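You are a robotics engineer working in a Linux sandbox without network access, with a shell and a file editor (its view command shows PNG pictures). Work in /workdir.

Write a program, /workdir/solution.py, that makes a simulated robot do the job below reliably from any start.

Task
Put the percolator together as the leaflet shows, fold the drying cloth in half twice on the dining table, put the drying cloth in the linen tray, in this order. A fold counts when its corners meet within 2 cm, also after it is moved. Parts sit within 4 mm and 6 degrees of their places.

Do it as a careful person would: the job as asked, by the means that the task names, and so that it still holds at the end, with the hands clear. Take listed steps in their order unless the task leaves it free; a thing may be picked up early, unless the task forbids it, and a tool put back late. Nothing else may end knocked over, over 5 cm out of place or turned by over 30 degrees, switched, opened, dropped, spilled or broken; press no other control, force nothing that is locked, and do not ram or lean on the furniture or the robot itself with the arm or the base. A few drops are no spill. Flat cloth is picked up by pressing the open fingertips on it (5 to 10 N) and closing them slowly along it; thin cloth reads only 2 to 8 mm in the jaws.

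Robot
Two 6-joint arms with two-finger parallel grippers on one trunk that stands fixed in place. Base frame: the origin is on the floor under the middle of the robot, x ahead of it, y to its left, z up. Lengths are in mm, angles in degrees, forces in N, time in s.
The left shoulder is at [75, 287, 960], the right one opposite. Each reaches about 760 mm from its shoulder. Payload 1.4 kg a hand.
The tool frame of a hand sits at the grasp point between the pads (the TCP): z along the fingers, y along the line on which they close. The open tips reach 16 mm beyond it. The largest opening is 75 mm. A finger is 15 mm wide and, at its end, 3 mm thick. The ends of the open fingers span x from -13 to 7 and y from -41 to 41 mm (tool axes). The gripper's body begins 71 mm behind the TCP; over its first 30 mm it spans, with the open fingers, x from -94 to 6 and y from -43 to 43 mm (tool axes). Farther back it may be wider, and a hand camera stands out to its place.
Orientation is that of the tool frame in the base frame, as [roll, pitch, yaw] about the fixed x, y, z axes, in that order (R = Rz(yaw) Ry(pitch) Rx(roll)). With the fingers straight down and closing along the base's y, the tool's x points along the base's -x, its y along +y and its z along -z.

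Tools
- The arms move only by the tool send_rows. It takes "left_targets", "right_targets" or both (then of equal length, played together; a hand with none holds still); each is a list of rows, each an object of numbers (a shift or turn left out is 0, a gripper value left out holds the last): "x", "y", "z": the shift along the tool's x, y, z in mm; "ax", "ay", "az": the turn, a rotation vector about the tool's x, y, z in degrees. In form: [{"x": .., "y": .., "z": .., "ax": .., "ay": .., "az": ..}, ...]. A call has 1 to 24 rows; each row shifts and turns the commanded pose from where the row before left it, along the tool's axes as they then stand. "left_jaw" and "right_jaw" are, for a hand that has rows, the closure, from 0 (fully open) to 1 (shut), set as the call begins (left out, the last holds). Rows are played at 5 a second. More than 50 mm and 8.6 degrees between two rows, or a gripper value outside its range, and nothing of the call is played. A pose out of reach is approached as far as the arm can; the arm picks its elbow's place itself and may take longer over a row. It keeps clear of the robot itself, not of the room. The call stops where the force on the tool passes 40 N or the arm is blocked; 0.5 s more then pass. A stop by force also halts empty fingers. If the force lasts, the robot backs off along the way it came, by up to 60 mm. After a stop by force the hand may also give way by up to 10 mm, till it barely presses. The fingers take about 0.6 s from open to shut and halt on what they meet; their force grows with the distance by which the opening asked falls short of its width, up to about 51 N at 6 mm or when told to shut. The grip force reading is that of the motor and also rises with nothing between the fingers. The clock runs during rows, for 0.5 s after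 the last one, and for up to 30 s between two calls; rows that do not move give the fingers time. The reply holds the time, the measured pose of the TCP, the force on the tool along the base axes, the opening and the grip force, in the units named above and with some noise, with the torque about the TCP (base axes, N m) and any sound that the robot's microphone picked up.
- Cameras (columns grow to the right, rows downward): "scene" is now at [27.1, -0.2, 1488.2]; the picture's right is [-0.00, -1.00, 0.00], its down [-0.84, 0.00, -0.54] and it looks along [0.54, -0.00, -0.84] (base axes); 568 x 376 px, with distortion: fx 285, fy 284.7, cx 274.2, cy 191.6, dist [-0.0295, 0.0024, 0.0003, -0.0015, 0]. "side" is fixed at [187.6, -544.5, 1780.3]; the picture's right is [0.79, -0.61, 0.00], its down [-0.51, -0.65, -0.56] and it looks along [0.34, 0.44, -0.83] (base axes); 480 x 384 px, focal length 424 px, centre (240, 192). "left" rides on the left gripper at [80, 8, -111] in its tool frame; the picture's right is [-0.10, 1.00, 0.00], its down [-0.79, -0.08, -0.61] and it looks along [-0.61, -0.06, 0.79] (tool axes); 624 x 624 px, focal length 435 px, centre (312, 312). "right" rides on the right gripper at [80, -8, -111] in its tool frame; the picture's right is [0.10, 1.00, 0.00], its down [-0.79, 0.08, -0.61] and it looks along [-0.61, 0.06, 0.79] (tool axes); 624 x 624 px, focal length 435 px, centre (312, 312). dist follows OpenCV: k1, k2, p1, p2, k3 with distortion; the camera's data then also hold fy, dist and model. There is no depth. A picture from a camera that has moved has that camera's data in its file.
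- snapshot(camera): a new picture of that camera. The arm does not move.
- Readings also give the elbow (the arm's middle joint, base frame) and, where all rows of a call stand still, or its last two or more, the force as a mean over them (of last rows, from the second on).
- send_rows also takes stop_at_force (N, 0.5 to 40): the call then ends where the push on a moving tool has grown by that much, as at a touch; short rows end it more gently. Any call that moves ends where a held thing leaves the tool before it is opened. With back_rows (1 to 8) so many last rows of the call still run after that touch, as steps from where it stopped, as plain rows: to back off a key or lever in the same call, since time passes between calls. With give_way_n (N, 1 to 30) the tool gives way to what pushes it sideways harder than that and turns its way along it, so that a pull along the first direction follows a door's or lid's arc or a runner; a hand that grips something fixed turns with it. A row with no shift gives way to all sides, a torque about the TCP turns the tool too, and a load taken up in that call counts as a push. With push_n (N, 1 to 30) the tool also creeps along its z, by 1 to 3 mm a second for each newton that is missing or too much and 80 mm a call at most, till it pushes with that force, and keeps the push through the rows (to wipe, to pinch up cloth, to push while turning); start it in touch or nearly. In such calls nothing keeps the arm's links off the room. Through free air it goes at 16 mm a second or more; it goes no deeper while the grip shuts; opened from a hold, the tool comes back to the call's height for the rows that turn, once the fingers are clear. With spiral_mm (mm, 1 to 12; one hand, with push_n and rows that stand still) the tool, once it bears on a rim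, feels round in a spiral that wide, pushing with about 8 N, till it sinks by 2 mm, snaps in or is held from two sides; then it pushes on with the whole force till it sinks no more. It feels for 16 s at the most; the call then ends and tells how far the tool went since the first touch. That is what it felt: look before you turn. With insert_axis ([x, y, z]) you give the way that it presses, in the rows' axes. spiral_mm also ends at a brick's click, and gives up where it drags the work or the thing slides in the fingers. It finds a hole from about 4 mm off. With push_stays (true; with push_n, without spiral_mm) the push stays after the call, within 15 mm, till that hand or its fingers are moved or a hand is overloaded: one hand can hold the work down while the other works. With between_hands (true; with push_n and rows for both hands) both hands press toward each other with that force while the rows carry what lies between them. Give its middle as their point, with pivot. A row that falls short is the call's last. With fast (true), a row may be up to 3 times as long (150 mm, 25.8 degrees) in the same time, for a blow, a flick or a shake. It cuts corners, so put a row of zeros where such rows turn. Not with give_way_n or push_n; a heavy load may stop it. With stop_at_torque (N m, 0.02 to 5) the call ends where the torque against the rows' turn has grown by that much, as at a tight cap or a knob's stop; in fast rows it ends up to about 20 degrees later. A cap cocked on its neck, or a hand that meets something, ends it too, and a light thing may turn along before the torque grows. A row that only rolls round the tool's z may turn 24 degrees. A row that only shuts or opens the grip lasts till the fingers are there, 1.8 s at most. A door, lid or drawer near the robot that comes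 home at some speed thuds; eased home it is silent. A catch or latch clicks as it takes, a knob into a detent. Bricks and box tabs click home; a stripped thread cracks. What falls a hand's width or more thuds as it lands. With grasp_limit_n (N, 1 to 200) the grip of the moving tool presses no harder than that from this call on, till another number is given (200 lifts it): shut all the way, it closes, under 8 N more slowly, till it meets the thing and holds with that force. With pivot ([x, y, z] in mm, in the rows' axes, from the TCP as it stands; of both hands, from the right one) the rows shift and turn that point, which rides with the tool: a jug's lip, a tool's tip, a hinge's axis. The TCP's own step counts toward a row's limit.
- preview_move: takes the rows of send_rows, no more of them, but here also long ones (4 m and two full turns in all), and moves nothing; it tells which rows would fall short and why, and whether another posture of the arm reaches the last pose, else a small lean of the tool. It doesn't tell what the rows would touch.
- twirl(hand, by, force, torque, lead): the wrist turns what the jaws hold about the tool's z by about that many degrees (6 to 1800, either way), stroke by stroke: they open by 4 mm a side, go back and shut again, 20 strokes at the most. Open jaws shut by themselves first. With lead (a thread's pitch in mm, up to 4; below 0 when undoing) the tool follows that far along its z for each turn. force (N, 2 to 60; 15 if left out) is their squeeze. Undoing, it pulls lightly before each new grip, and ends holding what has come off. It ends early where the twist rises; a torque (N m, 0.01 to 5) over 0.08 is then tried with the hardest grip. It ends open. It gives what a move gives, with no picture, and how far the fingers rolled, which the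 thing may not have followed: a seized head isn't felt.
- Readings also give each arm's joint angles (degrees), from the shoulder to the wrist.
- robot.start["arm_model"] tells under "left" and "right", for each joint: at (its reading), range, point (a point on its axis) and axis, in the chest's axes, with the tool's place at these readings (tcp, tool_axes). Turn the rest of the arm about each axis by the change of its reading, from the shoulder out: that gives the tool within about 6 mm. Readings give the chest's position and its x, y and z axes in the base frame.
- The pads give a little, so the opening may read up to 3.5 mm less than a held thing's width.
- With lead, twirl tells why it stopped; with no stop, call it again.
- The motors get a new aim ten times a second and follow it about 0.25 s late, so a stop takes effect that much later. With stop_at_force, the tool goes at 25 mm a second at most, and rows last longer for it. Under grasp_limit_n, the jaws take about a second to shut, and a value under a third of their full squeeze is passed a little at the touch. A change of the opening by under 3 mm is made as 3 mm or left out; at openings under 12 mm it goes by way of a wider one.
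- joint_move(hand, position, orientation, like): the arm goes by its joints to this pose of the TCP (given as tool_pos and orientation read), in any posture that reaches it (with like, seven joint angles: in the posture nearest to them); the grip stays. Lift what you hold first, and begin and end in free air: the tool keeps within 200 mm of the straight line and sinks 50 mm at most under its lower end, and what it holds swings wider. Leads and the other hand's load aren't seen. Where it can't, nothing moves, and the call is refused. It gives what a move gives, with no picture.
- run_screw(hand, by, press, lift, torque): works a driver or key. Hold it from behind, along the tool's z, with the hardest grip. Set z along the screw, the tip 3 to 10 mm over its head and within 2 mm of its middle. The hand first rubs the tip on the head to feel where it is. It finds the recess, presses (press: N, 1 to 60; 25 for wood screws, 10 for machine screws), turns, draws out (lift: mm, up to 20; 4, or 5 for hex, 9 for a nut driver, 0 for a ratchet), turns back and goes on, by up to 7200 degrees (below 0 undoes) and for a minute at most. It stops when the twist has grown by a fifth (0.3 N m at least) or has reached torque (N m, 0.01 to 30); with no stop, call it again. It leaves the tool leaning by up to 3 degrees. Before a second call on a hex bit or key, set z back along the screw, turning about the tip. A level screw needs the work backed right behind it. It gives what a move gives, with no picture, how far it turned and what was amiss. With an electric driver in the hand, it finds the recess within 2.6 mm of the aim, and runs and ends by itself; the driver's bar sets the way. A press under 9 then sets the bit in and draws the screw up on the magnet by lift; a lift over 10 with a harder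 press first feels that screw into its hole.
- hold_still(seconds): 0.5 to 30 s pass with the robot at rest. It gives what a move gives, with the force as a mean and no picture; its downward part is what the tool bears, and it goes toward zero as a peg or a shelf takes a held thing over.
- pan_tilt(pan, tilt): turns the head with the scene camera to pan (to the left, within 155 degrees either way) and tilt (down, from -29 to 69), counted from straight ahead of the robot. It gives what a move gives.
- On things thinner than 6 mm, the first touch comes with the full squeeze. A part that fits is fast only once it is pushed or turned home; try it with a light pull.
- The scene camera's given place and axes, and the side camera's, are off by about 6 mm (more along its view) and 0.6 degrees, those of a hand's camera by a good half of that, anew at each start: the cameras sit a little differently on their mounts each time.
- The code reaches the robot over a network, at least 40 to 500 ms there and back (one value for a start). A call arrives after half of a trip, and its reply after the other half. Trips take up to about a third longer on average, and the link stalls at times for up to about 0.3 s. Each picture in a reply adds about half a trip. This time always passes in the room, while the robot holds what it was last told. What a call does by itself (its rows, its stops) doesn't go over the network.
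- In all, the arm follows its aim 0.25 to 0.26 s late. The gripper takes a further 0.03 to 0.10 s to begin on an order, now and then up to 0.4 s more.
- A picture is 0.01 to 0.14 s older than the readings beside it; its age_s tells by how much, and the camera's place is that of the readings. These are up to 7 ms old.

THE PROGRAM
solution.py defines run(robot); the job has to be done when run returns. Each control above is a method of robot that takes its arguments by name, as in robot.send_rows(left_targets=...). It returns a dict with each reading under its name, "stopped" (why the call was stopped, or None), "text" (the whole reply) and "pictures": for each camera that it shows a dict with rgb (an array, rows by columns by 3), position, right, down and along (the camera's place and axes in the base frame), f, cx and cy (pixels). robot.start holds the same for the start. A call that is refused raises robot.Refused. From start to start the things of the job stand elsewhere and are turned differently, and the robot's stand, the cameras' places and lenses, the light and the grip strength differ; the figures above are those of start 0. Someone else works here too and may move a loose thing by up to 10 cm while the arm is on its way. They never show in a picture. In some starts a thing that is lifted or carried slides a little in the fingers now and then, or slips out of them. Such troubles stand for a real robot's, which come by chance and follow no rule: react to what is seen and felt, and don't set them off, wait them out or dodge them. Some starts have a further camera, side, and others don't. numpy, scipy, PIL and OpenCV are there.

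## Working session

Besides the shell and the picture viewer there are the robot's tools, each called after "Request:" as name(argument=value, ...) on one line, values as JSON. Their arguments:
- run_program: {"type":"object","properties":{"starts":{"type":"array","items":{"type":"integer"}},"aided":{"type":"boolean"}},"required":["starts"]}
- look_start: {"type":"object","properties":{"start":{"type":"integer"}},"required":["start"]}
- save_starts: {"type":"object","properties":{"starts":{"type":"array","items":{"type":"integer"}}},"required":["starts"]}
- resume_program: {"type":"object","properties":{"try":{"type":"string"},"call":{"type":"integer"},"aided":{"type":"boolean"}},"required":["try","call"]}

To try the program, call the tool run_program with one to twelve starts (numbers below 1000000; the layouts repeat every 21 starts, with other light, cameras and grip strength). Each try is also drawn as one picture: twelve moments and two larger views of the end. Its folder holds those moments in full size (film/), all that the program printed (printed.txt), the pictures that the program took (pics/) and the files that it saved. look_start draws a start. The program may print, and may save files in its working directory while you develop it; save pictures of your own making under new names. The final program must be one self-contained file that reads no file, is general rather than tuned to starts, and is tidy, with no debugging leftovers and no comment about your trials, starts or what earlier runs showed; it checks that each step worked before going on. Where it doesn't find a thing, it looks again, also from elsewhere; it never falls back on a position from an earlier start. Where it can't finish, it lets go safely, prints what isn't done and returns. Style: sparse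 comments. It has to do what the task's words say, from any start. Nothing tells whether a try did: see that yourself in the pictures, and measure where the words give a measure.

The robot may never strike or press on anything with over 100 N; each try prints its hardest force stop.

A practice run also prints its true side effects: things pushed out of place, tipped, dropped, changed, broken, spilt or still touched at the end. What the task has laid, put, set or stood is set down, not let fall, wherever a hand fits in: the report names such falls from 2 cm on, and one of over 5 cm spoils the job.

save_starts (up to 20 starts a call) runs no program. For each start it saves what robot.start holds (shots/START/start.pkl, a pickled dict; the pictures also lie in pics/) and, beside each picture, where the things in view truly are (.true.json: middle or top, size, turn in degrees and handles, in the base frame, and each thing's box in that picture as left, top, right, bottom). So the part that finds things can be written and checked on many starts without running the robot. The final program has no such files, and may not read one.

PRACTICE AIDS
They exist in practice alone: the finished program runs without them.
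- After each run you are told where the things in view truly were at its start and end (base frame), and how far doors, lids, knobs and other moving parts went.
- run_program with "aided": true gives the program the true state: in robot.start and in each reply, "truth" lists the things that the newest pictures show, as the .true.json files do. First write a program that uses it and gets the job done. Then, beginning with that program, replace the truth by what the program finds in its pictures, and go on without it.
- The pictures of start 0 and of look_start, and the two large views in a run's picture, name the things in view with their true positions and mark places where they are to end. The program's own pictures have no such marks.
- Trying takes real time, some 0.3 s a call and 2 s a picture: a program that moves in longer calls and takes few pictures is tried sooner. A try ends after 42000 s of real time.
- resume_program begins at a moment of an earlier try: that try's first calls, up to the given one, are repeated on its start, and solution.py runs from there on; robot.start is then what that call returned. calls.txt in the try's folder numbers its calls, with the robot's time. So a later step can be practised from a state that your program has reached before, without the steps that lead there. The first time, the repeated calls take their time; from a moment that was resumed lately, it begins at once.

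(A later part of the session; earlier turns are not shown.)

```bash
cd /workdir && sed -n 1,540p dev/src/b_vision.py
```

```text
class Shape:
    """A body of revolution: its section (radius, height), the corners that show as rims, the sides as outlines."""

    GRAIN = 4

    def __init__(self, section, rims, sides):
        self.section, self.rims, self.sides = np.array(section, float), rims, sides
        self.radius, self.height = self.section.max(0)
        solid = np.zeros((int(self.height + 20) * self.GRAIN, int(self.radius + 10) * self.GRAIN), np.uint8)
        cv2.fillPoly(solid, [np.int32((self.section + [0, 10]) * self.GRAIN * 16)], 1, shift=4)
        self.field = np.float32(distance_transform_edt(1 - solid) - distance_transform_edt(solid)) / self.GRAIN

    def distance(self, points):
        r, z = np.hypot(points[..., 0], points[..., 1]), points[..., 2] + 10
        column = np.minimum(r * self.GRAIN + 0.5, self.field.shape[1] - 1).astype(int)
        row = np.clip(z * self.GRAIN + 0.5, 0, len(self.field) - 1).astype(int)
        return self.field[row, column] + np.maximum(np.hypot(r - column / self.GRAIN, z - row / self.GRAIN) - 0.2, 0)

    def marks(self):
        """Points on the body, with sign 1, and on the table before and beside it, with sign -1."""
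        outline = polyline(self.section, 0.5)
        weights, turns = np.cumsum(outline[:, 0]), level(np.arange(48) * 137.5)
        r, z = outline[np.searchsorted(weights, (np.arange(48) + 0.5) / 48 * weights[-1])].T
        body, ring = 0.85 * r[:, None] * turns + z[:, None] * UP, (1.15 * self.radius + 6) * level(np.linspace(65, 295, 16))
        return np.vstack([body, ring]), np.r_[np.ones(48), -np.ones(16)]

    def edges(self, eye, step):
        """Points and tangents of the edges for a camera at eye."""
        reach, toward = np.hypot(eye[0], eye[1]) + 1e-6, np.arctan2(eye[1], eye[0])
        slopes, found = np.diff(self.section, axis=0), []
        for k in self.rims:
            r, z = self.section[abs(k)]
            angles = np.linspace(0, 2 * np.pi, max(12, int(2 * np.pi * r / step)), endpoint=False)
            if k < 0:
                lit = [dz * (reach * np.cos(angles - toward) - r) - dr * (eye[2] - z) for dr, dz in slopes[-k - 1:-k + 1]]
                angles = angles[lit[0] * lit[1] < 0]
            found += [(r, z, a, 0, 0, 1) for a in angles]
        for k in self.sides:
            (r, z), (dr, dz) = self.section[k], slopes[k]
            graze, count = (r + dr / dz * (eye[2] - z)) / reach, max(1, int(np.hypot(dr, dz) / step))
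            if abs(graze) < 1:
                found += [(r + t * dr, z + t * dz, toward + side * np.arccos(graze), dr, dz, 0)
                          for t in (np.arange(count) + 0.5) / count for side in (-1, 1)]
        r, z, a, dr, dz, da = np.array(found).T
        c, s = np.cos(a), np.sin(a)
        return np.c_[r * c, r * s, z], unit(np.c_[dr * c - da * s, dr * s + da * c, dz])

    def hides(self, points, eye):
        rays, middle, size = unit(eye - points), UP * self.height / 2, np.hypot(self.radius, self.height / 2)
        along = ((middle - points) * rays).sum(1)
        near = (norm(points + along[:, None] * rays - middle) < size) & (along > -size) & (along < norm(eye - points))
        steps = np.maximum(along[near, None] + np.arange(-size, size, 1.2), 0.9)
        near[near] = (self.distance(points[near, None] + steps[..., None] * rays[near, None]) < -0.3).any(1)
        return near


SHAPES = {
    "pot": Shape([(0, 0), (47.1, 0), (47.1, 114.8), (44, 114.8), (44, 4), (0, 4)], [1, 2, 3], [1]),
    "stem": Shape([(0, 0), (41.3, 0), (41.6, 2.8), (4.9, 11.5), (4.9, 46), (10.8, 46), (11, 50.3), (4.95, 50.4), (5.05, 127.3),
                   (3.55, 130.7), (0, 130.7)], [1, 2, 5, 6, 9], [2, 3, 5, 7, 8]),
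    "spring": Shape([(7, 0), (8.3, 0.4), (8.45, 1), (8.45, 17.4), (7.9, 18.4), (6.9, 19.1), (6.35, 18.6), (6, 17.6), (5.7, 1.3),
                     (7, 0)], [-1, -2, -3, -4, -5, -6, -7], [2]),
    "cup": Shape([(5.4, 0), (29.1, 0), (29.1, 40), (26, 40), (26, 3), (8.7, 3), (8.7, 38), (5.4, 38), (5.4, 0)], [1, 2, 3, 6, 7], [1]),
    "plate": Shape([(5.35, 0), (29.4, 0), (29.5, 3.15), (11, 3.1), (11, 14.05), (5.35, 14.05), (5.35, 0)], [1, 2, 3, 4, 5], [3]),
    "lid": Shape([(39, 0), (42.2, 0), (42.2, 6.5), (47.2, 6.1), (48, 9.85), (14.37, 32.55), (14.55, 45.95), (10.1, 45.95),
                  (10, 33), (0, 33), (0, 30), (12, 30), (39, 11)], [1, -3, 4, 5, 6, 7], [1, 4, 5]),
    "knob": Shape([(0, 0), (9, 0), (9.85, 1.1), (9.85, 8.3), (14.2, 8.5), (14.8, 11.5), (13.97, 21.8), (9.75, 28.3), (0, 29.5)],
                  [-1, -2, -4, -5, -6, -7], [1, 2, 4, 5, 6]),
}


# Mean and spread of each thing's colour, as View.tints counts it.
TINTS = {
    "table": [(0, 0, -0.1), (0.1, 0.13, 0.45)],
    "pot": [(0.27, 0.32, -0.9), (0.16, 0.13, 0.6)],
    "stem": [(0.13, 0.15, -0.3), (0.08, 0.08, 0.6)],
    "spring": [(-0.36, -0.36, -0.85), (0.16, 0.2, 0.45)],
    "cup": [(0.11, 0.12, -1.2), (0.12, 0.12, 0.5)],
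    "plate": [(-0.15, -0.62, -0.4), (0.13, 0.25, 0.6)],
    "lid": [(0.36, 0.4, -0.7), (0.18, 0.15, 0.5)],
    "knob": [(-0.37, -0.54, -0.35), (0.13, 0.22, 0.4)],
}


class Part:
    """One part of the percolator: standing on the table, riding in a hand or seated on another part."""

    def __init__(self, name, belief):
        self.name, self.belief, self.shape = name, belief, SHAPES[name]
        self.carrier, self.hold, self.frame, self.pivot = None, None, EYE, 0.0
        self.known = self.sure = False
        belief.reset(name, 0, np.ones(5))

    @property
    def seated(self):
        return isinstance(self.carrier, Part)

    def put(self, place, spread, carrier=None):
        """Its place counts in the room, or from the foot of the part that carries it."""
        self.carrier, self.frame, self.pivot, self.known = carrier, EYE, 0.0, True
        self.belief.reset(self.name, np.r_[place, 0, 0], [spread, spread, 0.1] + [(0.25 if carrier else 0.03) * DEG] * 2)

    def attach(self, arm):
        """From here on its place counts from the TCP, in upright axes with y along the jaws' travel."""
        (p, R), (tool_p, tool_R) = self.pose(), arm.pose()
        ahead = unit(np.cross(tool_R[:, 1], R[:, 2]))
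        axis = R[:, 2] if self.name == "knob" else np.cross(ahead, tool_R[:, 1])
        self.carrier, self.frame = arm, tool_R.T @ np.c_[ahead, np.cross(axis, ahead), axis]
        self.pivot, self.hold = (tool_p - p) @ axis, np.r_[(p - tool_p) @ ahead, 0, 0, 0, 0]
        self.belief.reset(self.name, self.hold, np.zeros(5))

    def anchor(self):
        p, R = self.carrier.pose() if self.carrier else (np.zeros(3), EYE)
        return p + R @ self.frame @ self.belief[self.name][:3], R @ self.frame

    def pose(self):
        p, R = self.anchor()
        R = R @ rot(np.r_[self.belief[self.name][3:], 0])
        return p - self.pivot * R[:, 2], R

    def at(self, height=0.0):
        p, R = self.pose()
        return p + height * R[:, 2]

    def twist(self):
        own = self.belief.place(self.name, twists(*self.anchor())[:, :5])
        return own + self.carrier.twist() if self.carrier else own

    def edges(self, eye, step):
        return self.shape.edges(eye, step)

    def hides(self, points, eye):
        p, R = self.pose()
        return self.shape.hides((points - p) @ R, (eye - p) @ R)


class Flat:
    """A thing that lies flat on the table."""

    def __init__(self, name, belief):
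        self.name, self.belief, self.known = name, belief, False
        belief.reset(name, 0, np.ones(3))

    def put(self, place, yaw, spread):
        self.known = True
        self.belief.reset(self.name, [*place[:2], yaw * DEG], [spread, spread, spread / 250])

    def pose(self):
        x, y, yaw = self.belief[self.name]
        return np.array([x, y, TABLE]), rot(UP * yaw)

    def at(self, *offset):
        p, R = self.pose()
        return p + R @ offset

    def twist(self):
        return self.belief.place(self.name, twists(self.pose()[0], EYE)[:, [0, 1, 5]])


class Cloth(Flat):
    """The drying cloth, or the part of it that lies on top. Its stripes run along its y; they and its ends are wavy."""

    HALF = np.array([140.5, 201.5])
    STRIPES = np.clip(38.5 * np.arange(8)[:, None] - [152.1, 130.6], -138.7, None)
    WAVE = np.arange(-200, 201, 40), [-2.5, 0, 2.6, 2.4, 2.2, 5.6, 9.1, 7.3, 2.5, 0.6, 3.2]
    BOW = STRIPES.mean(1), [-0.5, 2.3, 7.3, 10.3, 8.6, 6.5, 6, 4.5]
    CORNER = np.array([140.7, -199.3, 0])

    def unwaved(self, x, y):
        return x - np.interp(y + 0.156 * x, *self.WAVE), y - np.interp(x, *self.BOW)

    def dark(self, x, y):
        x, y = self.unwaved(x, y)
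        return ((self.STRIPES[:, 0] < x[..., None]) & (x[..., None] < self.STRIPES[:, 1])).any(-1) & (np.abs(y) < self.HALF[1])

    def edges(self, eye, step):
        """Points and tangents round the bands that are being fitted, clockwise."""
        points = []
        for (near, far), ends in itertools.product(self.bands, (-1, 1)):
            side, end = far if ends > 0 else near, ends * self.HALF[1]
            points += [(side, y, 0, -ends, 0) for y in np.arange(-180, 191, 10)]
            points += [(x, end + np.interp(x, *self.BOW), ends, 0, 0) for x in np.arange(near + 5, far - 4, 3)]
        x, y, *tangents = np.array([point for point in points if self.span[0] < point[1] < self.span[1]]).T
        return np.c_[x + np.interp(y + 0.156 * x, *self.WAVE), y, self.height + 0 * x], np.array(tangents).T

    def align(self, view, covers, prior, mask, errors, bands, span=(-250, 250), height=1.0):
        """Fit these bands to a mask. Gives the share of their edges that are in place."""
        self.bands, self.span, self.height = bands, span, height
        field = np.float32(distance_transform_edt(1 - mask) - distance_transform_edt(mask))
        field -= 0.5 * np.sign(field) + 1.0
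        for error in errors:
            outline = Outline(view, self, covers)
            if len(outline.points) < 16:
                return 0.0
            pixels, normals, motion, twist = outline.projected()
            moves = np.einsum("nk,nkt->nt", normals, motion)
            scale = norm(moves[:, :3])
            offsets = sample(field, pixels[None])[0] / scale
            weights = np.sqrt(min(1, 30 / len(pixels)) / (error ** 2 + offsets ** 2))
            self.belief.update(prior, moves * (weights / scale)[:, None] @ twist, offsets * weights)
        return np.mean(np.abs(offsets) < 2.5)

    def fit(self, view, covers):
        """Fit the open cloth to a picture, by its outline and then by its stripes."""
        teal, hull, prior = view.teal(), np.zeros(view.size[::-1], np.uint8), self.belief.save()
        pixels = np.argwhere(teal)[:, ::-1]
        pixels = pixels[(np.abs((view.cast(pixels) - self.pose()[0]) @ self.pose()[1])[:, :2] < self.HALF + 60).all(1)]
        if len(pixels) < 500:
            return 0.0
        cv2.fillPoly(hull, [cv2.convexHull(np.int32(pixels))], 1)
        self.align(view, covers, prior, hull, (12, 8, 5, 4), [self.STRIPES.ravel()[[0, -1]]])
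        match = self.align(view, covers, prior, teal, (3, 2, 1.2, 1.2), self.STRIPES)
        if match < MATCH:
            self.belief.restore(prior)
        return match

    def flap_marks(self, half, height):
        """Points round the free corner that lies on top: of the far half (1) after one fold, of the near (-1) after two."""
        points = grid(np.arange(-115, 30, 4), np.arange(-30, 100, 6), [height]).reshape(-1, 3)
        return points, np.where(self.dark(*(half * (points + self.CORNER)).T[:2]), 1.0, -1.0)

    def fit_flap(self, view, covers, half, corner, yaw, height):
        """Fit the layer on top, from a guess at its free corner. Gives that corner, the layer's axes and the match."""
        self.put(corner - rot(UP * yaw * DEG) @ self.CORNER, yaw + 90 * (1 - half), 6)
        bands = self.STRIPES[4:] if half > 0 else self.STRIPES[:3]
        match = self.align(view, covers, self.belief.save(), view.teal(), (4, 3, 2, 1.2, 1.2), bands,
                           sorted([-250 * half, -105 * half]), height)
        return self.at(*half * self.CORNER), rot(UP * heading(half * self.pose()[1][:, 0]) * DEG), match


class Tray(Flat):
    """The linen tray; its x runs along its length."""

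    HALF, WALL, FLOOR, HEIGHT = np.array([135.0, 105.0]), 8.0, 7.0, 30.0

    def ring(self, beyond, height, step):
        x, y = self.HALF + beyond
        return polyline([(x, y, height), (-x, y, height), (-x, -y, height), (x, -y, height), (x, y, height)], step)

    def marks(self):
        rim, outside = self.ring(-self.WALL / 2, self.HEIGHT, 30), self.ring(16, self.HEIGHT / 2, 30)
        return np.vstack([rim, outside]), np.r_[np.ones(len(rim)), -np.ones(len(outside))]

    def edges(self, eye, step):
        points, tangents = [], []
        for axis, sign in itertools.product((0, 1), (-1, 1)):
            out, along, half = sign * EYE[axis], EYE[1 - axis], self.HALF[axis]
            lines = [(half, self.HEIGHT), (half - self.WALL, self.HEIGHT),
                     (half, 0) if eye @ out > half else (half - self.WALL, self.FLOOR)]
            for (reach, height), t in itertools.product(lines, np.arange(20, self.HALF[1 - axis] - 20, 3 * step)):
                points += [reach * out + height * UP + side * t * along for side in (-1, 1)]
                tangents += [along, along]
        return np.array(points), np.array(tangents)


class Leaflet:
    """The board that leans at the back of the table, given by the middle of its foot."""

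    HALF, LENGTH, SLOPE = 210.0, 305.0, np.array([0.515, 0, 0.857])

    def __init__(self, foot, yaw):
        self.foot, self.R = foot, rot(UP * yaw * DEG)

    @classmethod
    def marks(cls):
        """Points on its nine drawings, with sign 1, and between them, with sign -1."""
        cells = [(across, up) for across in range(-3, 4) for up in range(1, 7) if (across, up) != (2, 6)]
        return (np.array([65 * across * EYE[1] + 44 * up * cls.SLOPE for across, up in cells]),
                np.array([1.0 if across % 2 == 0 and up % 2 else -1.0 for across, up in cells]))

    def hides(self, points, eye):
        axes = self.R @ np.c_[self.SLOPE, EYE[1], np.cross(EYE[1], self.SLOPE)]
        points, eye = (points - self.foot) @ axes, (eye - self.foot) @ axes
        share = eye[2] / np.minimum(eye[2] - points[:, 2:], -1e-3)
        hit = eye + share * (points - eye)
        return (share[:, 0] < 1) & (np.abs(hit[:, 1]) < self.HALF + 5) & (hit[:, 0] < self.LENGTH + 10)

    def distance(self, points):
        x, y, z = np.moveaxis((points - self.foot) @ self.R, -1, 0)
        board = np.max([self.SLOPE[0] * z - self.SLOPE[2] * x, -x, z - self.LENGTH * self.SLOPE[2], 0 * x], 0)
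        return np.minimum(np.hypot(board, np.maximum(np.abs(y) - self.HALF, 0)) - 5, 200 - x)


class Fingers:
    """The fingers as a camera sees them; y counts outward from a finger's inner face."""

    LINES = [
        (1, [(5.37, 2.32, 16), (5.2, 5.01, 1.75), (5.49, 7.26, -12.1), (5.59, 15.14, -31.31), (5.63, 24.36, -53.47)]),
        (1, [(4.52, -0.07, 15.33), (-4.97, -0.1, 15.29)]),
        (1, [(-6.53, -0.09, 14.44), (-13.73, -0.08, 6.82), (-19.43, -0.02, 0.46), (-28.02, 0.44, -9.86),
             (-39.26, 1.16, -22.54), (-49.12, 0.83, -39.35)]),
        (-1, [(5.45, 2.66, 16), (5.35, 5.24, 2.3), (5.51, 7.76, -12.33), (5.57, 14.37, -28.24), (5.57, 22.08, -46.59)]),
        (-1, [(4.47, 0.28, 15.17), (-5.03, 0.26, 15.15)]),
        (-1, [(-6.02, 0.2, 14.03), (-13.03, 0.23, 6.59), (-18.71, 0.31, 0.54), (-26.8, 0.77, -9.66)]),
    ]
    DEPTHS = [-70, -57, -45, -31, -22, -12, 0, 14, 16]
    THICKNESS = [26, 26, 21, 15, 11.5, 7.5, 5.3, 2.9, 2.6]
    FAR_SIDE = [-94, -94, -62, -45, -39, -30, -19.5, -6.5, -5]

    def __init__(self, arm):
        self.arm, self.name = arm, "fingers"
        self.pose, self.twist = arm.pose, arm.twist

    def edges(self, eye, step):
        points, tangents = [], []
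        for side, line in self.LINES:
            line = (np.array(line) + [0, self.arm.width / 2, 0]) * [1, side * self.arm.mirror, 1]
            for a, b in zip(line, line[1:]):
                count = int(norm(b - a) / 1.5)
                points += [a + (b - a) * (k + 0.5) / count for k in range(count)]
                tangents += [b - a] * count
        return np.array(points), unit(np.array(tangents))

    def hides(self, points, eye):
        p, R = self.pose()
        points, eye = (points - p) @ R, (eye - p) @ R
        z = np.arange(17.0, -63, -1.5)
        share = (z - eye[2]) / np.maximum(points[:, 2:] - eye[2], 1e-3)
        x, y = (eye[k] + share * (points[:, k:k + 1] - eye[k]) for k in (0, 1))
        y = np.abs(y) - self.arm.width / 2
        inside = ((y > -0.4) & (y < np.interp(z, self.DEPTHS, self.THICKNESS) + 1.5) & (x < 6.5)
                  & (x > np.interp(z, self.DEPTHS, self.FAR_SIDE) - 1.5) & (share < 1))
        return inside.any(1) | (x[:, -1] < 9)


class View:
    """One picture, with its camera's pose as it is believed to be."""

    def __init__(self, picture, name, belief, arm=None):
        self.name, self.belief, self.arm = name, belief, arm
        self.f, self.centre = picture["f"], np.array([picture["cx"], picture["cy"]]) - 0.5
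        self.given, self.rgb = picture_pose(picture), np.asarray(picture["rgb"], np.uint8)
        if "dist" in picture:
            lens = np.array([[self.f, 0, self.centre[0]], [0, picture.get("fy", self.f), self.centre[1]], [0, 0, 1]])
            ideal = np.array([[self.f, 0, self.centre[0]], [0, self.f, self.centre[1]], [0, 0, 1]])
            maps = cv2.initUndistortRectifyMap(lens, np.array(picture["dist"], float), EYE, ideal,
                                               self.rgb.shape[1::-1], cv2.CV_32FC1)
            self.rgb = cv2.remap(self.rgb, *maps, cv2.INTER_CUBIC, borderMode=cv2.BORDER_REPLICATE)
        self.size = np.array(self.rgb.shape[1::-1])
        self.image = cv2.GaussianBlur(np.sqrt(self.rgb.astype(np.float32) + 8) * 16, (0, 0), 0.7)
        self.maps = {}
        if arm:
            arm.R = self.given[1] @ arm.mount[1].T
            arm.p = self.given[0] - arm.R @ arm.mount[0]
            belief.reset(arm.side + " play", 0, arm.PLAY)
        elif name not in belief.index:
            belief.reset(name, 0, [5, 5, 8] + [0.6 * DEG] * 3)

    def pose(self):
        if self.arm:
            (p, R), error = self.arm.pose(), self.belief[self.name + " mount"]
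            return p + R @ (self.arm.mount[0] + error[:3]), R @ rot(error[3:]) @ self.arm.mount[1]
        (p, R), error = self.given, self.belief[self.name]
        return p + R @ error[:3], R @ rot(error[3:])

    def twist(self):
        if self.arm:
            own = twists(self.pose()[0], self.arm.pose()[1])
            return self.arm.twist() + self.belief.place(self.name + " mount", own)
        return self.belief.place(self.name, twists(*self.pose()))

    def project(self, points):
        p, R = self.pose()
        seen = (points - p) @ R
        return seen[..., :2] / np.maximum(seen[..., 2:], 1) * self.f + self.centre

    def cast(self, pixels, height=TABLE):
        """Where the rays through these pixels meet a level plane."""
        p, R = self.pose()
        rays = (np.asarray(pixels) - self.centre) / self.f @ R[:, :2].T + R[:, 2]
        return p + rays * (height - p[2]) / np.minimum(rays[..., 2:], -1e-3)

    def shows(self, pixels, margin=5):
        return ((pixels > margin) & (pixels < self.size - 1 - margin)).all(-1)

    def motion(self, points):
        """How the pixels of these points move per unit of twist: n x 2 x 6."""
        p, R = self.pose()
        seen = (points - p) @ R
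        depth = np.maximum(seen[:, 2], 1)[:, None, None]
        shift = (R.T[:2] - seen[:, :2, None] / depth * R[:, 2]) * self.f / depth
        return np.concatenate([shift, np.cross(points[:, None], shift)], -1)

    def free(self):
        """1 for the pixels that the camera's own hand leaves free."""
        if "free" not in self.maps:
            pixels = grid(*(np.arange(4.0, size, 8) for size in self.size))
            hidden = np.zeros(pixels.shape[:2], bool)
            if self.arm:
                hidden = Fingers(self.arm).hides(self.cast(pixels.reshape(-1, 2)), self.pose()[0]).reshape(hidden.shape)
            self.maps["free"] = cv2.resize(cv2.erode(np.float32(~hidden.T), None), tuple(map(int, self.size)))
        return self.maps["free"]

    def tints(self):
        """Logs of green to red, of blue to green and of the brightness, less those of the table top."""
        if "tints" not in self.maps:
            r, g, b = np.log(cv2.GaussianBlur(self.rgb.astype(np.float32) + 8, (0, 0), 0.7)).transpose(2, 0, 1)
            tints, wood = np.dstack([g - r, b - g, (r + g + b) / 3]), np.array([-0.04, -0.08, 5.1])
            pixels = self.project(grid(np.arange(290, 660, 8), np.arange(-380, 560, 8), [TABLE]).reshape(1, -1, 3))
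            seen = sample(tints, pixels)[self.shows(pixels) & (sample(self.free(), pixels) > 0.9)]
            seen = seen[(np.abs(seen - wood) < [0.2, 0.25, 0.8]).all(1)]
            self.maps["tints"] = tints - np.float32(np.median(np.vstack([seen, [wood] * 20]), 0))
        return self.maps["tints"]

    def likeness(self, name):
        """How much each pixel has this thing's colour, from 0 to 1."""
        tint, spread = np.float32(TINTS[name])
        return np.exp(-0.5 * np.square((self.tints() - tint) / spread).sum(2))

    def teal(self):
        tints = self.tints()
        return cv2.morphologyEx(np.uint8((tints[..., 0] > 0.42) & (tints[..., 1] < 0.5 * tints[..., 0] + 0.05)), cv2.MORPH_OPEN, np.ones((2, 2)))

    def cloth(self, height=TABLE + 2):
        """The points of the cloth's dark stripes, taken to lie at this height."""
        return self.cast(np.argwhere(self.teal())[:, ::-1], height)

    def match(self, tone, marks, places, yaws, floor):
        """For each place and yaw: how well a tone picture follows the signs of the marks, from -1 to 1."""
        points, signs = marks
        pixels = self.project(places[:, None] + points @ rot(np.multiply.outer(yaws * DEG, UP)).swapaxes(-1, -2))
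        values, weights = sample(np.dstack([tone, self.free()]), pixels).transpose(2, 0, 1)
        weights = weights * self.shows(pixels, 1)
        shares = [weights[:, signs == sign].mean(1) + 1e-6 for sign in (1, -1)]
        high, low = ((values * weights)[:, signs == sign].mean(1) / share for sign, share in zip((1, -1), shares))
        scatter = (np.square(values - np.where(signs > 0, high[:, None], low[:, None])) * weights).mean(1)
        contrast = (high - low) / np.sqrt((high - low) ** 2 + 4 * scatter + floor ** 2)
        return contrast * np.clip(2 * np.minimum(*shares) - 0.4, 0, 1)

    def directions(self, blur):
        """Edge strength by doubled angle, as two channels."""
        if blur not in self.maps:
            smooth = cv2.GaussianBlur(self.image, (0, 0), min(0.6 * blur, 1.3))
            gx, gy = cv2.Sobel(smooth, -1, 1, 0) / 8, cv2.Sobel(smooth, -1, 0, 1) / 8
            xx, xy, yy = (gx * gx).mean(2), (gx * gy).mean(2), (gy * gy).mean(2)
            field = np.dstack([xx - yy, 2 * xy]) / (xx + yy + 9)[..., None]
            self.maps[blur] = cv2.GaussianBlur(field, (0, 0), 0.6 * blur) if blur > 1.5 else field
        return self.maps[blur]

    def nearest_edges(self, pixels, normals, reach):
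        """Offsets along the normals to the best edge within reach, and the edges' strength from 0 to 1."""
        steps = np.arange(-reach - 1.5, reach + 1.6, 0.5)
        line = pixels[:, None] + steps[:, None] * normals[:, None]
        sideways = normals[:, None, ::-1] * [-1.2, 1.2]
        profile = sum(sample(self.image, line + k * sideways, cv2.INTER_CUBIC) for k in (-1, 0, 1)) / 3
        slope = np.sqrt(np.square(profile[:, 2:] - profile[:, :-2]).mean(2))
        middle = slope[:, 1:-1]
        merit = ((middle > slope[:, :-2]) & (middle >= slope[:, 2:])) * middle / (middle + 8)
        best, rows = (merit * np.exp(-0.5 * (steps[2:-2] / (0.6 * reach)) ** 2)).argmax(1), np.arange(len(pixels))
        a, b, c = (slope[rows, best + k] for k in range(3))
        offsets = steps[best + 2] + np.clip(0.25 * (a - c) / np.minimum(a - 2 * b + c, -1e-6), -0.5, 0.5)
        return offsets, (merit[rows, best] > 0) * np.clip((b - 2) / 8, 0, 1)


def sample(image, pixels, how=cv2.INTER_LINEAR):
    return cv2.remap(image, pixels.astype(np.float32), None, how, borderMode=cv2.BORDER_REPLICATE)


class Outline:
    """The edges of one body that a view should show."""

    def __init__(self, view, body, covers):
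        self.view, self.body = view, body
        (p, R), eye = body.pose(), view.pose()[0]
        points, tangents = body.edges((eye - p) @ R, max(norm(eye - p) - 40, 60) * 3.2 / view.f)
        world = points @ R.T + p
        seen = view.shows(view.project(world)) & ((world - eye) @ view.pose()[1][:, 2] > 25)
        for cover in covers:
            seen[seen] = ~cover.hides(world[seen], eye)
        self.points, self.tangents = points[seen], tangents[seen]

    def projected(self):
        p, R = self.body.pose()
        world = self.points @ R.T + p
        pixels = self.view.project(world)
        along = unit(self.view.project(world + 0.1 * self.tangents @ R.T) - pixels)
        return pixels, along[:, ::-1] * [-1, 1], self.view.motion(world), self.body.twist() - self.view.twist()

    def lock(self, belief):
        """Search all poses that the belief allows, from coarse to fine, and move its mean to the best."""
        pixels, normals, motion, twist = self.projected()
        pick = slice(None, None, 1 + len(pixels) // 130)
        pixels, normals, motion = pixels[pick], normals[pick], motion[pick].reshape(-1, 6)
        values, vectors = np.linalg.eigh(belief.cov)
        root = vectors * np.sqrt(np.maximum(values, 0))
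        u, s, vt = np.linalg.svd(motion @ twist @ root, full_matrices=False)
        modes, spread = (u * s)[:, :6].T.reshape(6, -1, 2), s[:6] / np.sqrt(len(pixels))
        doubled = np.c_[normals[:, 0] ** 2 - normals[:, 1] ** 2, 2 * normals.prod(1)]
        blurs = [b for b in (24, 12, 6, 3, 1.5) if np.prod(1 + 2 * np.floor(3.5 * spread / b + 0.3)) < 15000] or [24]
        best, spans = np.zeros((1, 6)), np.floor(3.5 * spread / blurs[-1] + 0.3)
        for blur in [b for b in (24, 12, 6, 3, 1.5) if b <= blurs[-1]]:
            grid = itertools.product(*(np.arange(-n, n + 1) * blur / (s + 1e-9) for n, s in zip(spans, spread)))
            tries = (best[:, None] + np.array(list(grid))).reshape(-1, 6)[:32000]
            field = sample(self.view.directions(blur), pixels + np.tensordot(tries, modes, 1))
            merit = np.einsum("tnk,nk->t", field, doubled) / len(pixels) * np.exp(-0.015 * np.square(tries).sum(1))
            best, spans = tries[np.argsort(-merit)[:20]], 1.0 * (spread > blur / 6)
        belief.mean = belief.mean + root @ vt[:6].T @ best[0]

    def measure(self, reach):
        """Rows and misses for the filter, and the share of the edges that lie where they should."""
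        pixels, normals, motion, twist = self.projected()
        offsets, strength = self.view.nearest_edges(pixels, normals, reach)
        weights = strength / np.sqrt(1 + (offsets / (0.25 * reach)) ** 2)
        weights *= np.sqrt(min(1, 30 / (np.square(weights).sum() + 1e-9))) / 0.35
        moves = np.einsum("nk,nkt->nt", normals, motion) * weights[:, None]
        table = np.c_[moves @ twist, offsets * weights]
        # A body may look a little thicker or thinner than it is, which must not be taken for depth.
        swell = 0.2 * (moves[:, :3] * (unit(self.points * [1, 1, 0]) @ self.body.pose()[1].T)).sum(1)
        table -= (1 - 1 / np.sqrt(1 + swell @ swell)) * np.outer(unit(swell), unit(swell) @ table)
        return table[:, :-1], table[:, -1], np.mean(np.minimum(1, 3 * strength) * (np.abs(offsets) < 0.9))


def refine(belief, prior, outlines, reaches):
    for reach in reaches:
        rows, misses, shares = zip(*(outline.measure(reach) for outline in outlines))
        belief.update(prior, np.vstack(rows), np.hstack(misses))
    return shares


def track(view, bodies, covers, lock=True):
    """Fit these bodies to the picture and learn from it. Gives each body's match: None where it is out of sight."""
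    belief, matches, found = view.belief, {}, []
    first = belief.save()
    for body in bodies:
        prior, outline = belief.save(), Outline(view, body, covers)
        matches[body.name] = None
        if len(outline.points) >= 16 and lock:
            outline.lock(belief)
            outline = Outline(view, body, covers)
        if len(outline.points) >= 16:
            matches[body.name] = refine(belief, prior, [outline], (4, 3, 2, 2))[0]
        if (matches[body.name] or 0) > MATCH:
            found.append(outline)
        else:
            belief.restore(prior)
    if len(found) > 1:
        refine(belief, first, found, (2, 2))
    return matches
```

```bash
cd /workdir && cat par.sh cl.sh ev.sh dev/build.py dev/ed.py; cat dev/q1.py; cat dev/q6.py; python3 tt.py $(seq 0 20); ls runs | tail -20
```

```text
#!/bin/bash
rm -rf /workdir/dev/taken; mkdir /workdir/dev/taken; python3 -c "
import json,sys; json.dump(eval(sys.argv[1]),open('/workdir/dev/queue.json','w'))" "$1"
#!/bin/bash
# cloth log of the given run dirs; X = extra pattern
for d in "$@"; do echo "== $d"; grep -E "^PAR|^CORNERS|GAVE|STOP|SHORT|TROUBLE|${X:-zzzz}" runs/$d/log.txt | grep -vE "${V:-zzzz}" | sed -E 's/^CORNERS //; s/  */ /g; s/\. / /g; s/\.\]/]/g; s/\[ /[/g; s/, / /g' | sed -E "${S:-s/ L \[.*//}" | cut -c1-${W:-150}; done
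#!/bin/bash
# events of the given run dirs
for d in "$@"; do echo "== $d"; grep -E "TROUBLE|SLID|DOUBT|STOP|SHORT|RESYNC|GAVE|SEATED|staged|^try|${X:-zzzz}" runs/$d/log.txt | grep -v "^try 0 0" | cut -c1-${W:-130} | uniq -c | sed 's/^ *1 //' ; done
import glob,sys,re
fs=sorted(glob.glob('/workdir/dev/src/[a-y]_*.py')); final='final' in sys.argv
s=''.join(open(f).read() for f in fs)+''.join(open(f).read() for f in sys.argv[1:] if f!='final')
if final: s=''.join(l for l in s.splitlines(True) if not l.rstrip().endswith('#D'))
compile(s,'solution.py','exec'); open('/workdir/solution.py','w').write(s); print(len(s.splitlines()),'lines')
def sub(p,a,b):
    p='/workdir/dev/src/'+p if '/' not in p else p
    s=open(p).read(); assert s.count(a)==1,(p,a,s.count(a)); open(p,'w').write(s.replace(a,b))
def cut(p,a,z,b):
    """replace from the start of a up to (not including) z"""
    p='/workdir/dev/src/'+p if '/' not in p else p
    s=open(p).read(); assert s.count(a)==1,(p,a,s.count(a)); i=s.index(a); k=s.index(z,i+1) if z else len(s); open(p,'w').write(s[:i]+b+s[k:])
# kinematic check of the cloth recipe on all layouts
from lib import *
import types
LOG=lambda *a,**k:None
import lib; lib.LOG=lambda *a,**k: print('     ',*a) if a[0] in('pinch',) else None
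lib.CORNERS=lambda j,tag,*a,**k: j.note(tag); lib.PICS=lambda j,tag,*a,**k: j.note(tag); lib.KEEP=lambda *a:None
import os; lib._PAR.update(eval(os.environ.get('P','{}')))
class Mock(Folder):
    def play(self,paths,rest=1,**o):
        n=max(map(len,paths.values()))
        for k in range(n):
            for a,p in paths.items():
                if k<len(p):
                    q,m=a.solve(*p[k]); a.q=q; a.p,a.R=a.aim=p[k]; a.basis=a.error_basis(*a.chain(q)); self.miss=max(self.miss,m)
            for a in paths:
                c,r=self.room.balls(a,a.q); g=(self.room.distance(c,[self.room.tray] if self.rows and self.rows[-1][0]=='hang' else [])-r).min(); self.gap=min(self.gap,g); self.tab=min(self.tab,(c[r>0,2]-r[r>0]-750).min())
            (c,r),(d,s)=(self.room.balls(a,a.q) for a in(self.left,self.right)); self.arm=min(self.arm,(norm(c[r>9,None]-d[s>9])-r[r>9,None]-s[s>9]).min())
        for a in paths:
            if a.side+'_jaw' in o: a.width=75*(1-o[a.side+'_jaw'])
    def reach(self,goals,*a,**k):
        for arm,(t,R) in goals.items(): self.dev[arm.side]=max(self.dev[arm.side],norm(rotvec(arm.stance(t,R)[1]@R.T))/DEG)
        return super().reach(goals,*a,**k)
    def note(self,tag=None):
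        if tag: self.rows.append((tag,self.miss,self.gap,self.tab,self.arm,self.dev['left'],self.dev['right']))
        self.miss,self.gap,self.tab,self.arm,self.dev=0,999,999,999,{'left':0,'right':0}
    def sight_cloth(self,arm): pass
    off=0
    def holding(self,*a): return True
    def view(self,c): return types.SimpleNamespace(cloth=lambda h: self.O+np.array([[-35,196,0.]])@self.A.T)
    def find_flap(self,view,half,guess,*a):
        if half>0: self.O,self.A=self.left.tip()*[1,1,0]+[5,-200,750],rot(UP*-3*DEG)
        return self.O,self.A
    def held_corner(self): return np.array([20,0,-15.])
def setup(st):
    T=things(st); j=Mock(types.SimpleNamespace(start=start(st))); j.rows=[]; j.note()
    P=j.parts; P['pot'].put(np.r_[T['pot']['centre'][:2],750],1); P['lid'].put([0,0,108],1,P['pot']); P['knob'].put([0,0,37.4],1,P['lid']); j.room.pot_yaw=T['pot']['yaw']
    t=T['dining table']['top']; j.room.leaflet=Leaflet(np.array([t[0]+110,t[1],750]),0); t=T['linen tray']; j.room.tray.put(t.get('top') or t['centre'],(t['yaw']+180)%180-90,1)
    C=np.array(T['drying cloth']['own_corners'],float); j.cloth.put(C.mean(0),heading(C[2]+C[3]-C[0]-C[1])-90,1)
    for a in j.arms.values(): j.park(a)
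    j.note(); return j,T
if __name__=='__main__':
  for st in map(int,sys.argv[1:]) if sys.argv[1:] else range(21):
    j,T=setup(st); print(st,j.cloth.at(0,0,0).round(),'leaf',j.room.leaflet.foot.round(),'tray',j.belief['tray'].round(),'pot',j.parts['pot'].at().round())
    try: j.pinch(); j.fold_once(); j.carry(j.scoop(*j.fold_again()))
    except Trouble as e: print('   TROUBLE',e)
    for r in j.rows:
        if r[1]>3 or r[2]<10 or r[3]<5 or r[4]<25 or r[6]>8 or r[5]>(30 if r[0]=='turned' else 8) or sys.argv[1:]: print('    ',r[0],'miss %.0f gap %.0f table %.0f arms %.0f devL %.0f devR %.0f'%r[1:])
from q1 import *
for st in (0,4,6,9,10,12,13,16,20):
    j,T=setup(st); L=j.left; m,A=j.room.tray.pose(); ty=(heading(A[:,0])+90)%180-90; A=rot(UP*ty*DEG); out=[]
    for u,v,z,h,p in ((-20,-90,100,-90,45),(-20,0,60,-90,45),(-20,70,45,-90,45),(-20,70,15,-90,20),(20,-40,80,-70,45),(-60,50,25,0,45)):
        R=facing(ty+h,p,-90); S=L.stance(m+A@[u,v,z],R)[1]; out.append(f'{norm(rotvec(S@R.T))/DEG:.0f}(h{heading(S[:,2])-ty:.0f} p{np.arccos(-S[2,2])/DEG:.0f})')
    print(st,m[:2].round(),round(ty),*out)
 0 pot(544,-252,20) stem(502,-402) spri(732,-223) cup(314,-327) plat(393,-233) lid(647,-412) knob(399,-338) tray[539, 421, 757]-98 tab[571, 30, 750]-90 
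     cloth[[359, 247], [339, -155], [619, -165], [641, 237]] head[-0.2, 57.0] f285 fh435,435 [ 2.7100e+01 -2.0000e-01  1.4882e+03] []
 1 pot(507,-254,1) stem(470,-411) spri(635,-153) cup(356,-335) plat(315,-232) lid(706,-316) knob(565,-398) tray[465, 404, 757]-74 tab[571, 30, 750]-90 
     cloth[[309, 239], [295, -163], [576, -169], [591, 233]] head[-1.5, 59.1] f277 fh435,435 [  24.6   -1.9 1485.6] []
 2 pot(456,-267,-1) stem(338,-400) spri(645,-360) cup(234,-426) plat(266,-219) lid(470,-401) knob(236,-337) tray[417, 411, 757]-99 tab[471, 30, 750]-90 
     cloth[[517, 237], [235, 239], [226, -164], [508, -166]] head[-1.1, 61.0] f288 fh435,435 [ 2.2300e+01 -1.3000e+00  1.4832e+03] ['leaflet']
 3 pot(438,-211,-1) stem(419,-343) spri(367,-132) cup(307,-347) plat(263,-163) lid(620,-271) knob(297,-271) tray[541, 474, 757]-89 tab[521, 80, 750]-90 
     cloth[[567, 287], [285, 289], [276, -114], [558, -116]] head[-1.7, 63.2] f239 fh435,435 [  19.5   -1.9 1480.7] []
 4 pot(443,-278,8) stem(507,-398) spri(290,-318) cup(314,-401) plat(288,-234) lid(664,-326) knob(641,-231) tray[436, 393, 765]-105 tab[521, 30, 750]-90 
     cloth[[595, 243], [314, 239], [315, -164], [595, -158]] head[4.2, 54.1] f274 fh435,435 [  30.2    5.7 1492. ] []
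 5 pot(438,-215,-6) stem(495,-369) spri(374,-349) cup(296,-333) plat(278,-228) lid(723,-226) knob(619,-134) tray[425, 466, 757]-83 tab[521, 80, 750]-90 
     cloth[[291, 303], [243, -97], [523, -127], [571, 273]] head[6.4, 62.3] f275 fh435,435 [  20.3    7.5 1481.7] []
 6 pot(487,-236,3) stem(512,-406) spri(496,-329) cup(375,-390) plat(342,-212) lid(645,-381) knob(322,-305) tray[556, 380, 757]-96 tab[571, 30, 750]-90 
     cloth[[617, 237], [335, 239], [326, -164], [608, -166]] head[-1.5, 55.0] f284 fh435,435 [  29.4   -2.  1490.8] []
 7 pot(507,-241,8) stem(419,-374) spri(511,-331) cup(290,-418) plat(337,-225) lid(678,-346) knob(310,-342) tray[513, 429, 757]-82 tab[521, 30, 750]-90 
     cloth[[567, 237], [285, 239], [276, -164], [558, -166]] head[2.0, 59.8] f316 fh435,435 [  23.9    2.4 1484.8] []
 8 pot(490,-292,0) stem(509,-425) spri(624,-312) cup(337,-428) plat(353,-271) lid(744,-415) knob(342,-354) tray[471, 368, 757]-84 tab[571, -20, 750]-90 
     cloth[[595, 175], [313, 179], [303, -224], [584, -227]] head[-2.8, 59.2] f273 fh435,435 [  24.5   -3.4 1485.4] []
 9 pot(454,-232,1) stem(410,-376) spri(705,-376) cup(659,-264) plat(306,-292) lid(537,-380) knob(322,-377) tray[528, 390, 757]-79 tab[521, 30, 750]-90 
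     cloth[[325, 251], [290, -150], [570, -171], [605, 230]] head[-5.8, 63.3] f244 fh435,435 [  19.    -6.6 1480.5] []
10 pot(439,-165,0) stem(533,-307) spri(610,-173) cup(391,-300) plat(302,-123) lid(706,-254) knob(279,-277) tray[520, 511, 757]-93 tab[521, 130, 750]-90 
     cloth[[564, 321], [283, 313], [288, -89], [569, -82]] head[12.4, 60.7] f314 fh435,435 [  21.2   14.8 1483.7] ['leaflet']
11 pot(409,-320,5) stem(387,-435) spri(530,-322) cup(260,-467) plat(255,-256) lid(578,-406) knob(251,-361) tray[441, 362, 765]-91 tab[471, -20, 750]-90 
     cloth[[525, 196], [245, 174], [270, -227], [551, -206]] head[-5.2, 63.6] f299 fh435,435 [  18.7   -5.9 1480.2] []
12 pot(463,-155,12) stem(478,-303) spri(589,-136) cup(268,-305) plat(301,-109) lid(708,-190) knob(299,-194) tray[474, 523, 757]-96 tab[521, 130, 750]-90 
     cloth[[547, 327], [266, 317], [275, -86], [555, -76]] head[12.8, 61.6] f272 fh435,435 [  19.9   15.  1482.6] ['leaflet']
13 pot(439,-365,0) stem(422,-497) spri(591,-331) cup(297,-524) plat(298,-348) lid(688,-450) knob(305,-447) tray[467, 276, 765]-96 tab[521, -70, 750]-90 
     cloth[[304, 122], [284, -280], [564, -290], [586, 112]] head[-10.8, 61.7] f249 fh435,435 [  20.3  -12.7 1482.5] []
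14 pot(443,-269,-1) stem(530,-390) spri(561,-259) cup(286,-436) plat(286,-257) lid(667,-417) knob(390,-364) tray[466, 351, 765]-82 tab[521, -20, 750]-90 
     cloth[[283, 206], [253, -195], [533, -213], [564, 189]] head[-1.0, 60.2] f310 fh435,435 [ 2.3300e+01 -1.2000e+00  1.4843e+03] []
15 pot(435,-353,12) stem(692,-374) spri(301,-282) cup(345,-510) plat(282,-351) lid(573,-501) knob(295,-421) tray[491, 305, 765]-108 tab[521, -70, 750]-90 
     cloth[[596, 142], [314, 140], [312, -263], [593, -261]] head[-6.5, 61.9] f273 fh435,435 [  20.7   -7.6 1482.2] []
16 pot(496,-295,9) stem(468,-444) spri(665,-277) cup(365,-463) plat(346,-265) lid(767,-355) knob(342,-349) tray[510, 322, 765]-92 tab[571, -20, 750]-90 
     cloth[[626, 186], [346, 160], [378, -241], [657, -215]] head[-4.8, 58.5] f310 fh435,435 [  25.1   -6.  1486.3] []
17 pot(499,-245,0) stem(492,-393) spri(652,-221) cup(367,-369) plat(362,-236) lid(634,-376) knob(335,-303) tray[508, 390, 757]-96 tab[571, 30, 750]-90 
     cloth[[620, 252], [339, 240], [350, -162], [631, -151]] head[-6.3, 62.5] f250 fh435,435 [  20.1   -7.2 1481.6] []
18 pot(437,-325,0) stem(499,-453) spri(386,-228) cup(295,-472) plat(260,-292) lid(645,-385) knob(284,-394) tray[509, 374, 757]-81 tab[521, -20, 750]-90 
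     cloth[[320, 196], [299, -206], [580, -217], [602, 185]] head[-2.9, 61.4] f256 fh435,435 [  21.7   -3.4 1482.7] []
19 pot(526,-344,17) stem(431,-492) spri(631,-187) cup(322,-528) plat(339,-305) lid(626,-494) knob(329,-422) tray[527, 277, 765]-95 tab[571, -70, 750]-90 
     cloth[[590, 139], [309, 127], [320, -275], [601, -264]] head[-9.0, 57.5] f265 fh435,435 [  25.6  -11.3 1487.5] []
20 pot(496,-326,2) stem(479,-459) spri(572,-228) cup(353,-439) plat(340,-262) lid(723,-344) knob(336,-357) tray[539, 365, 765]-66 tab[571, -20, 750]-90 
     cloth[[617, 187], [335, 189], [326, -214], [608, -216]] head[-2.5, 58.0] f288 fh435,435 [  25.9   -3.2 1486.9] []
092_start29
092_start30
092_start31
092_start37
093_start0
093_start11
093_start12
093_start13
093_start16
093_start2
094_start0
095_start11
095_start13
095_start16
095_start32
095_start34
095_start37
096_start16
097_start32
098_start32
```

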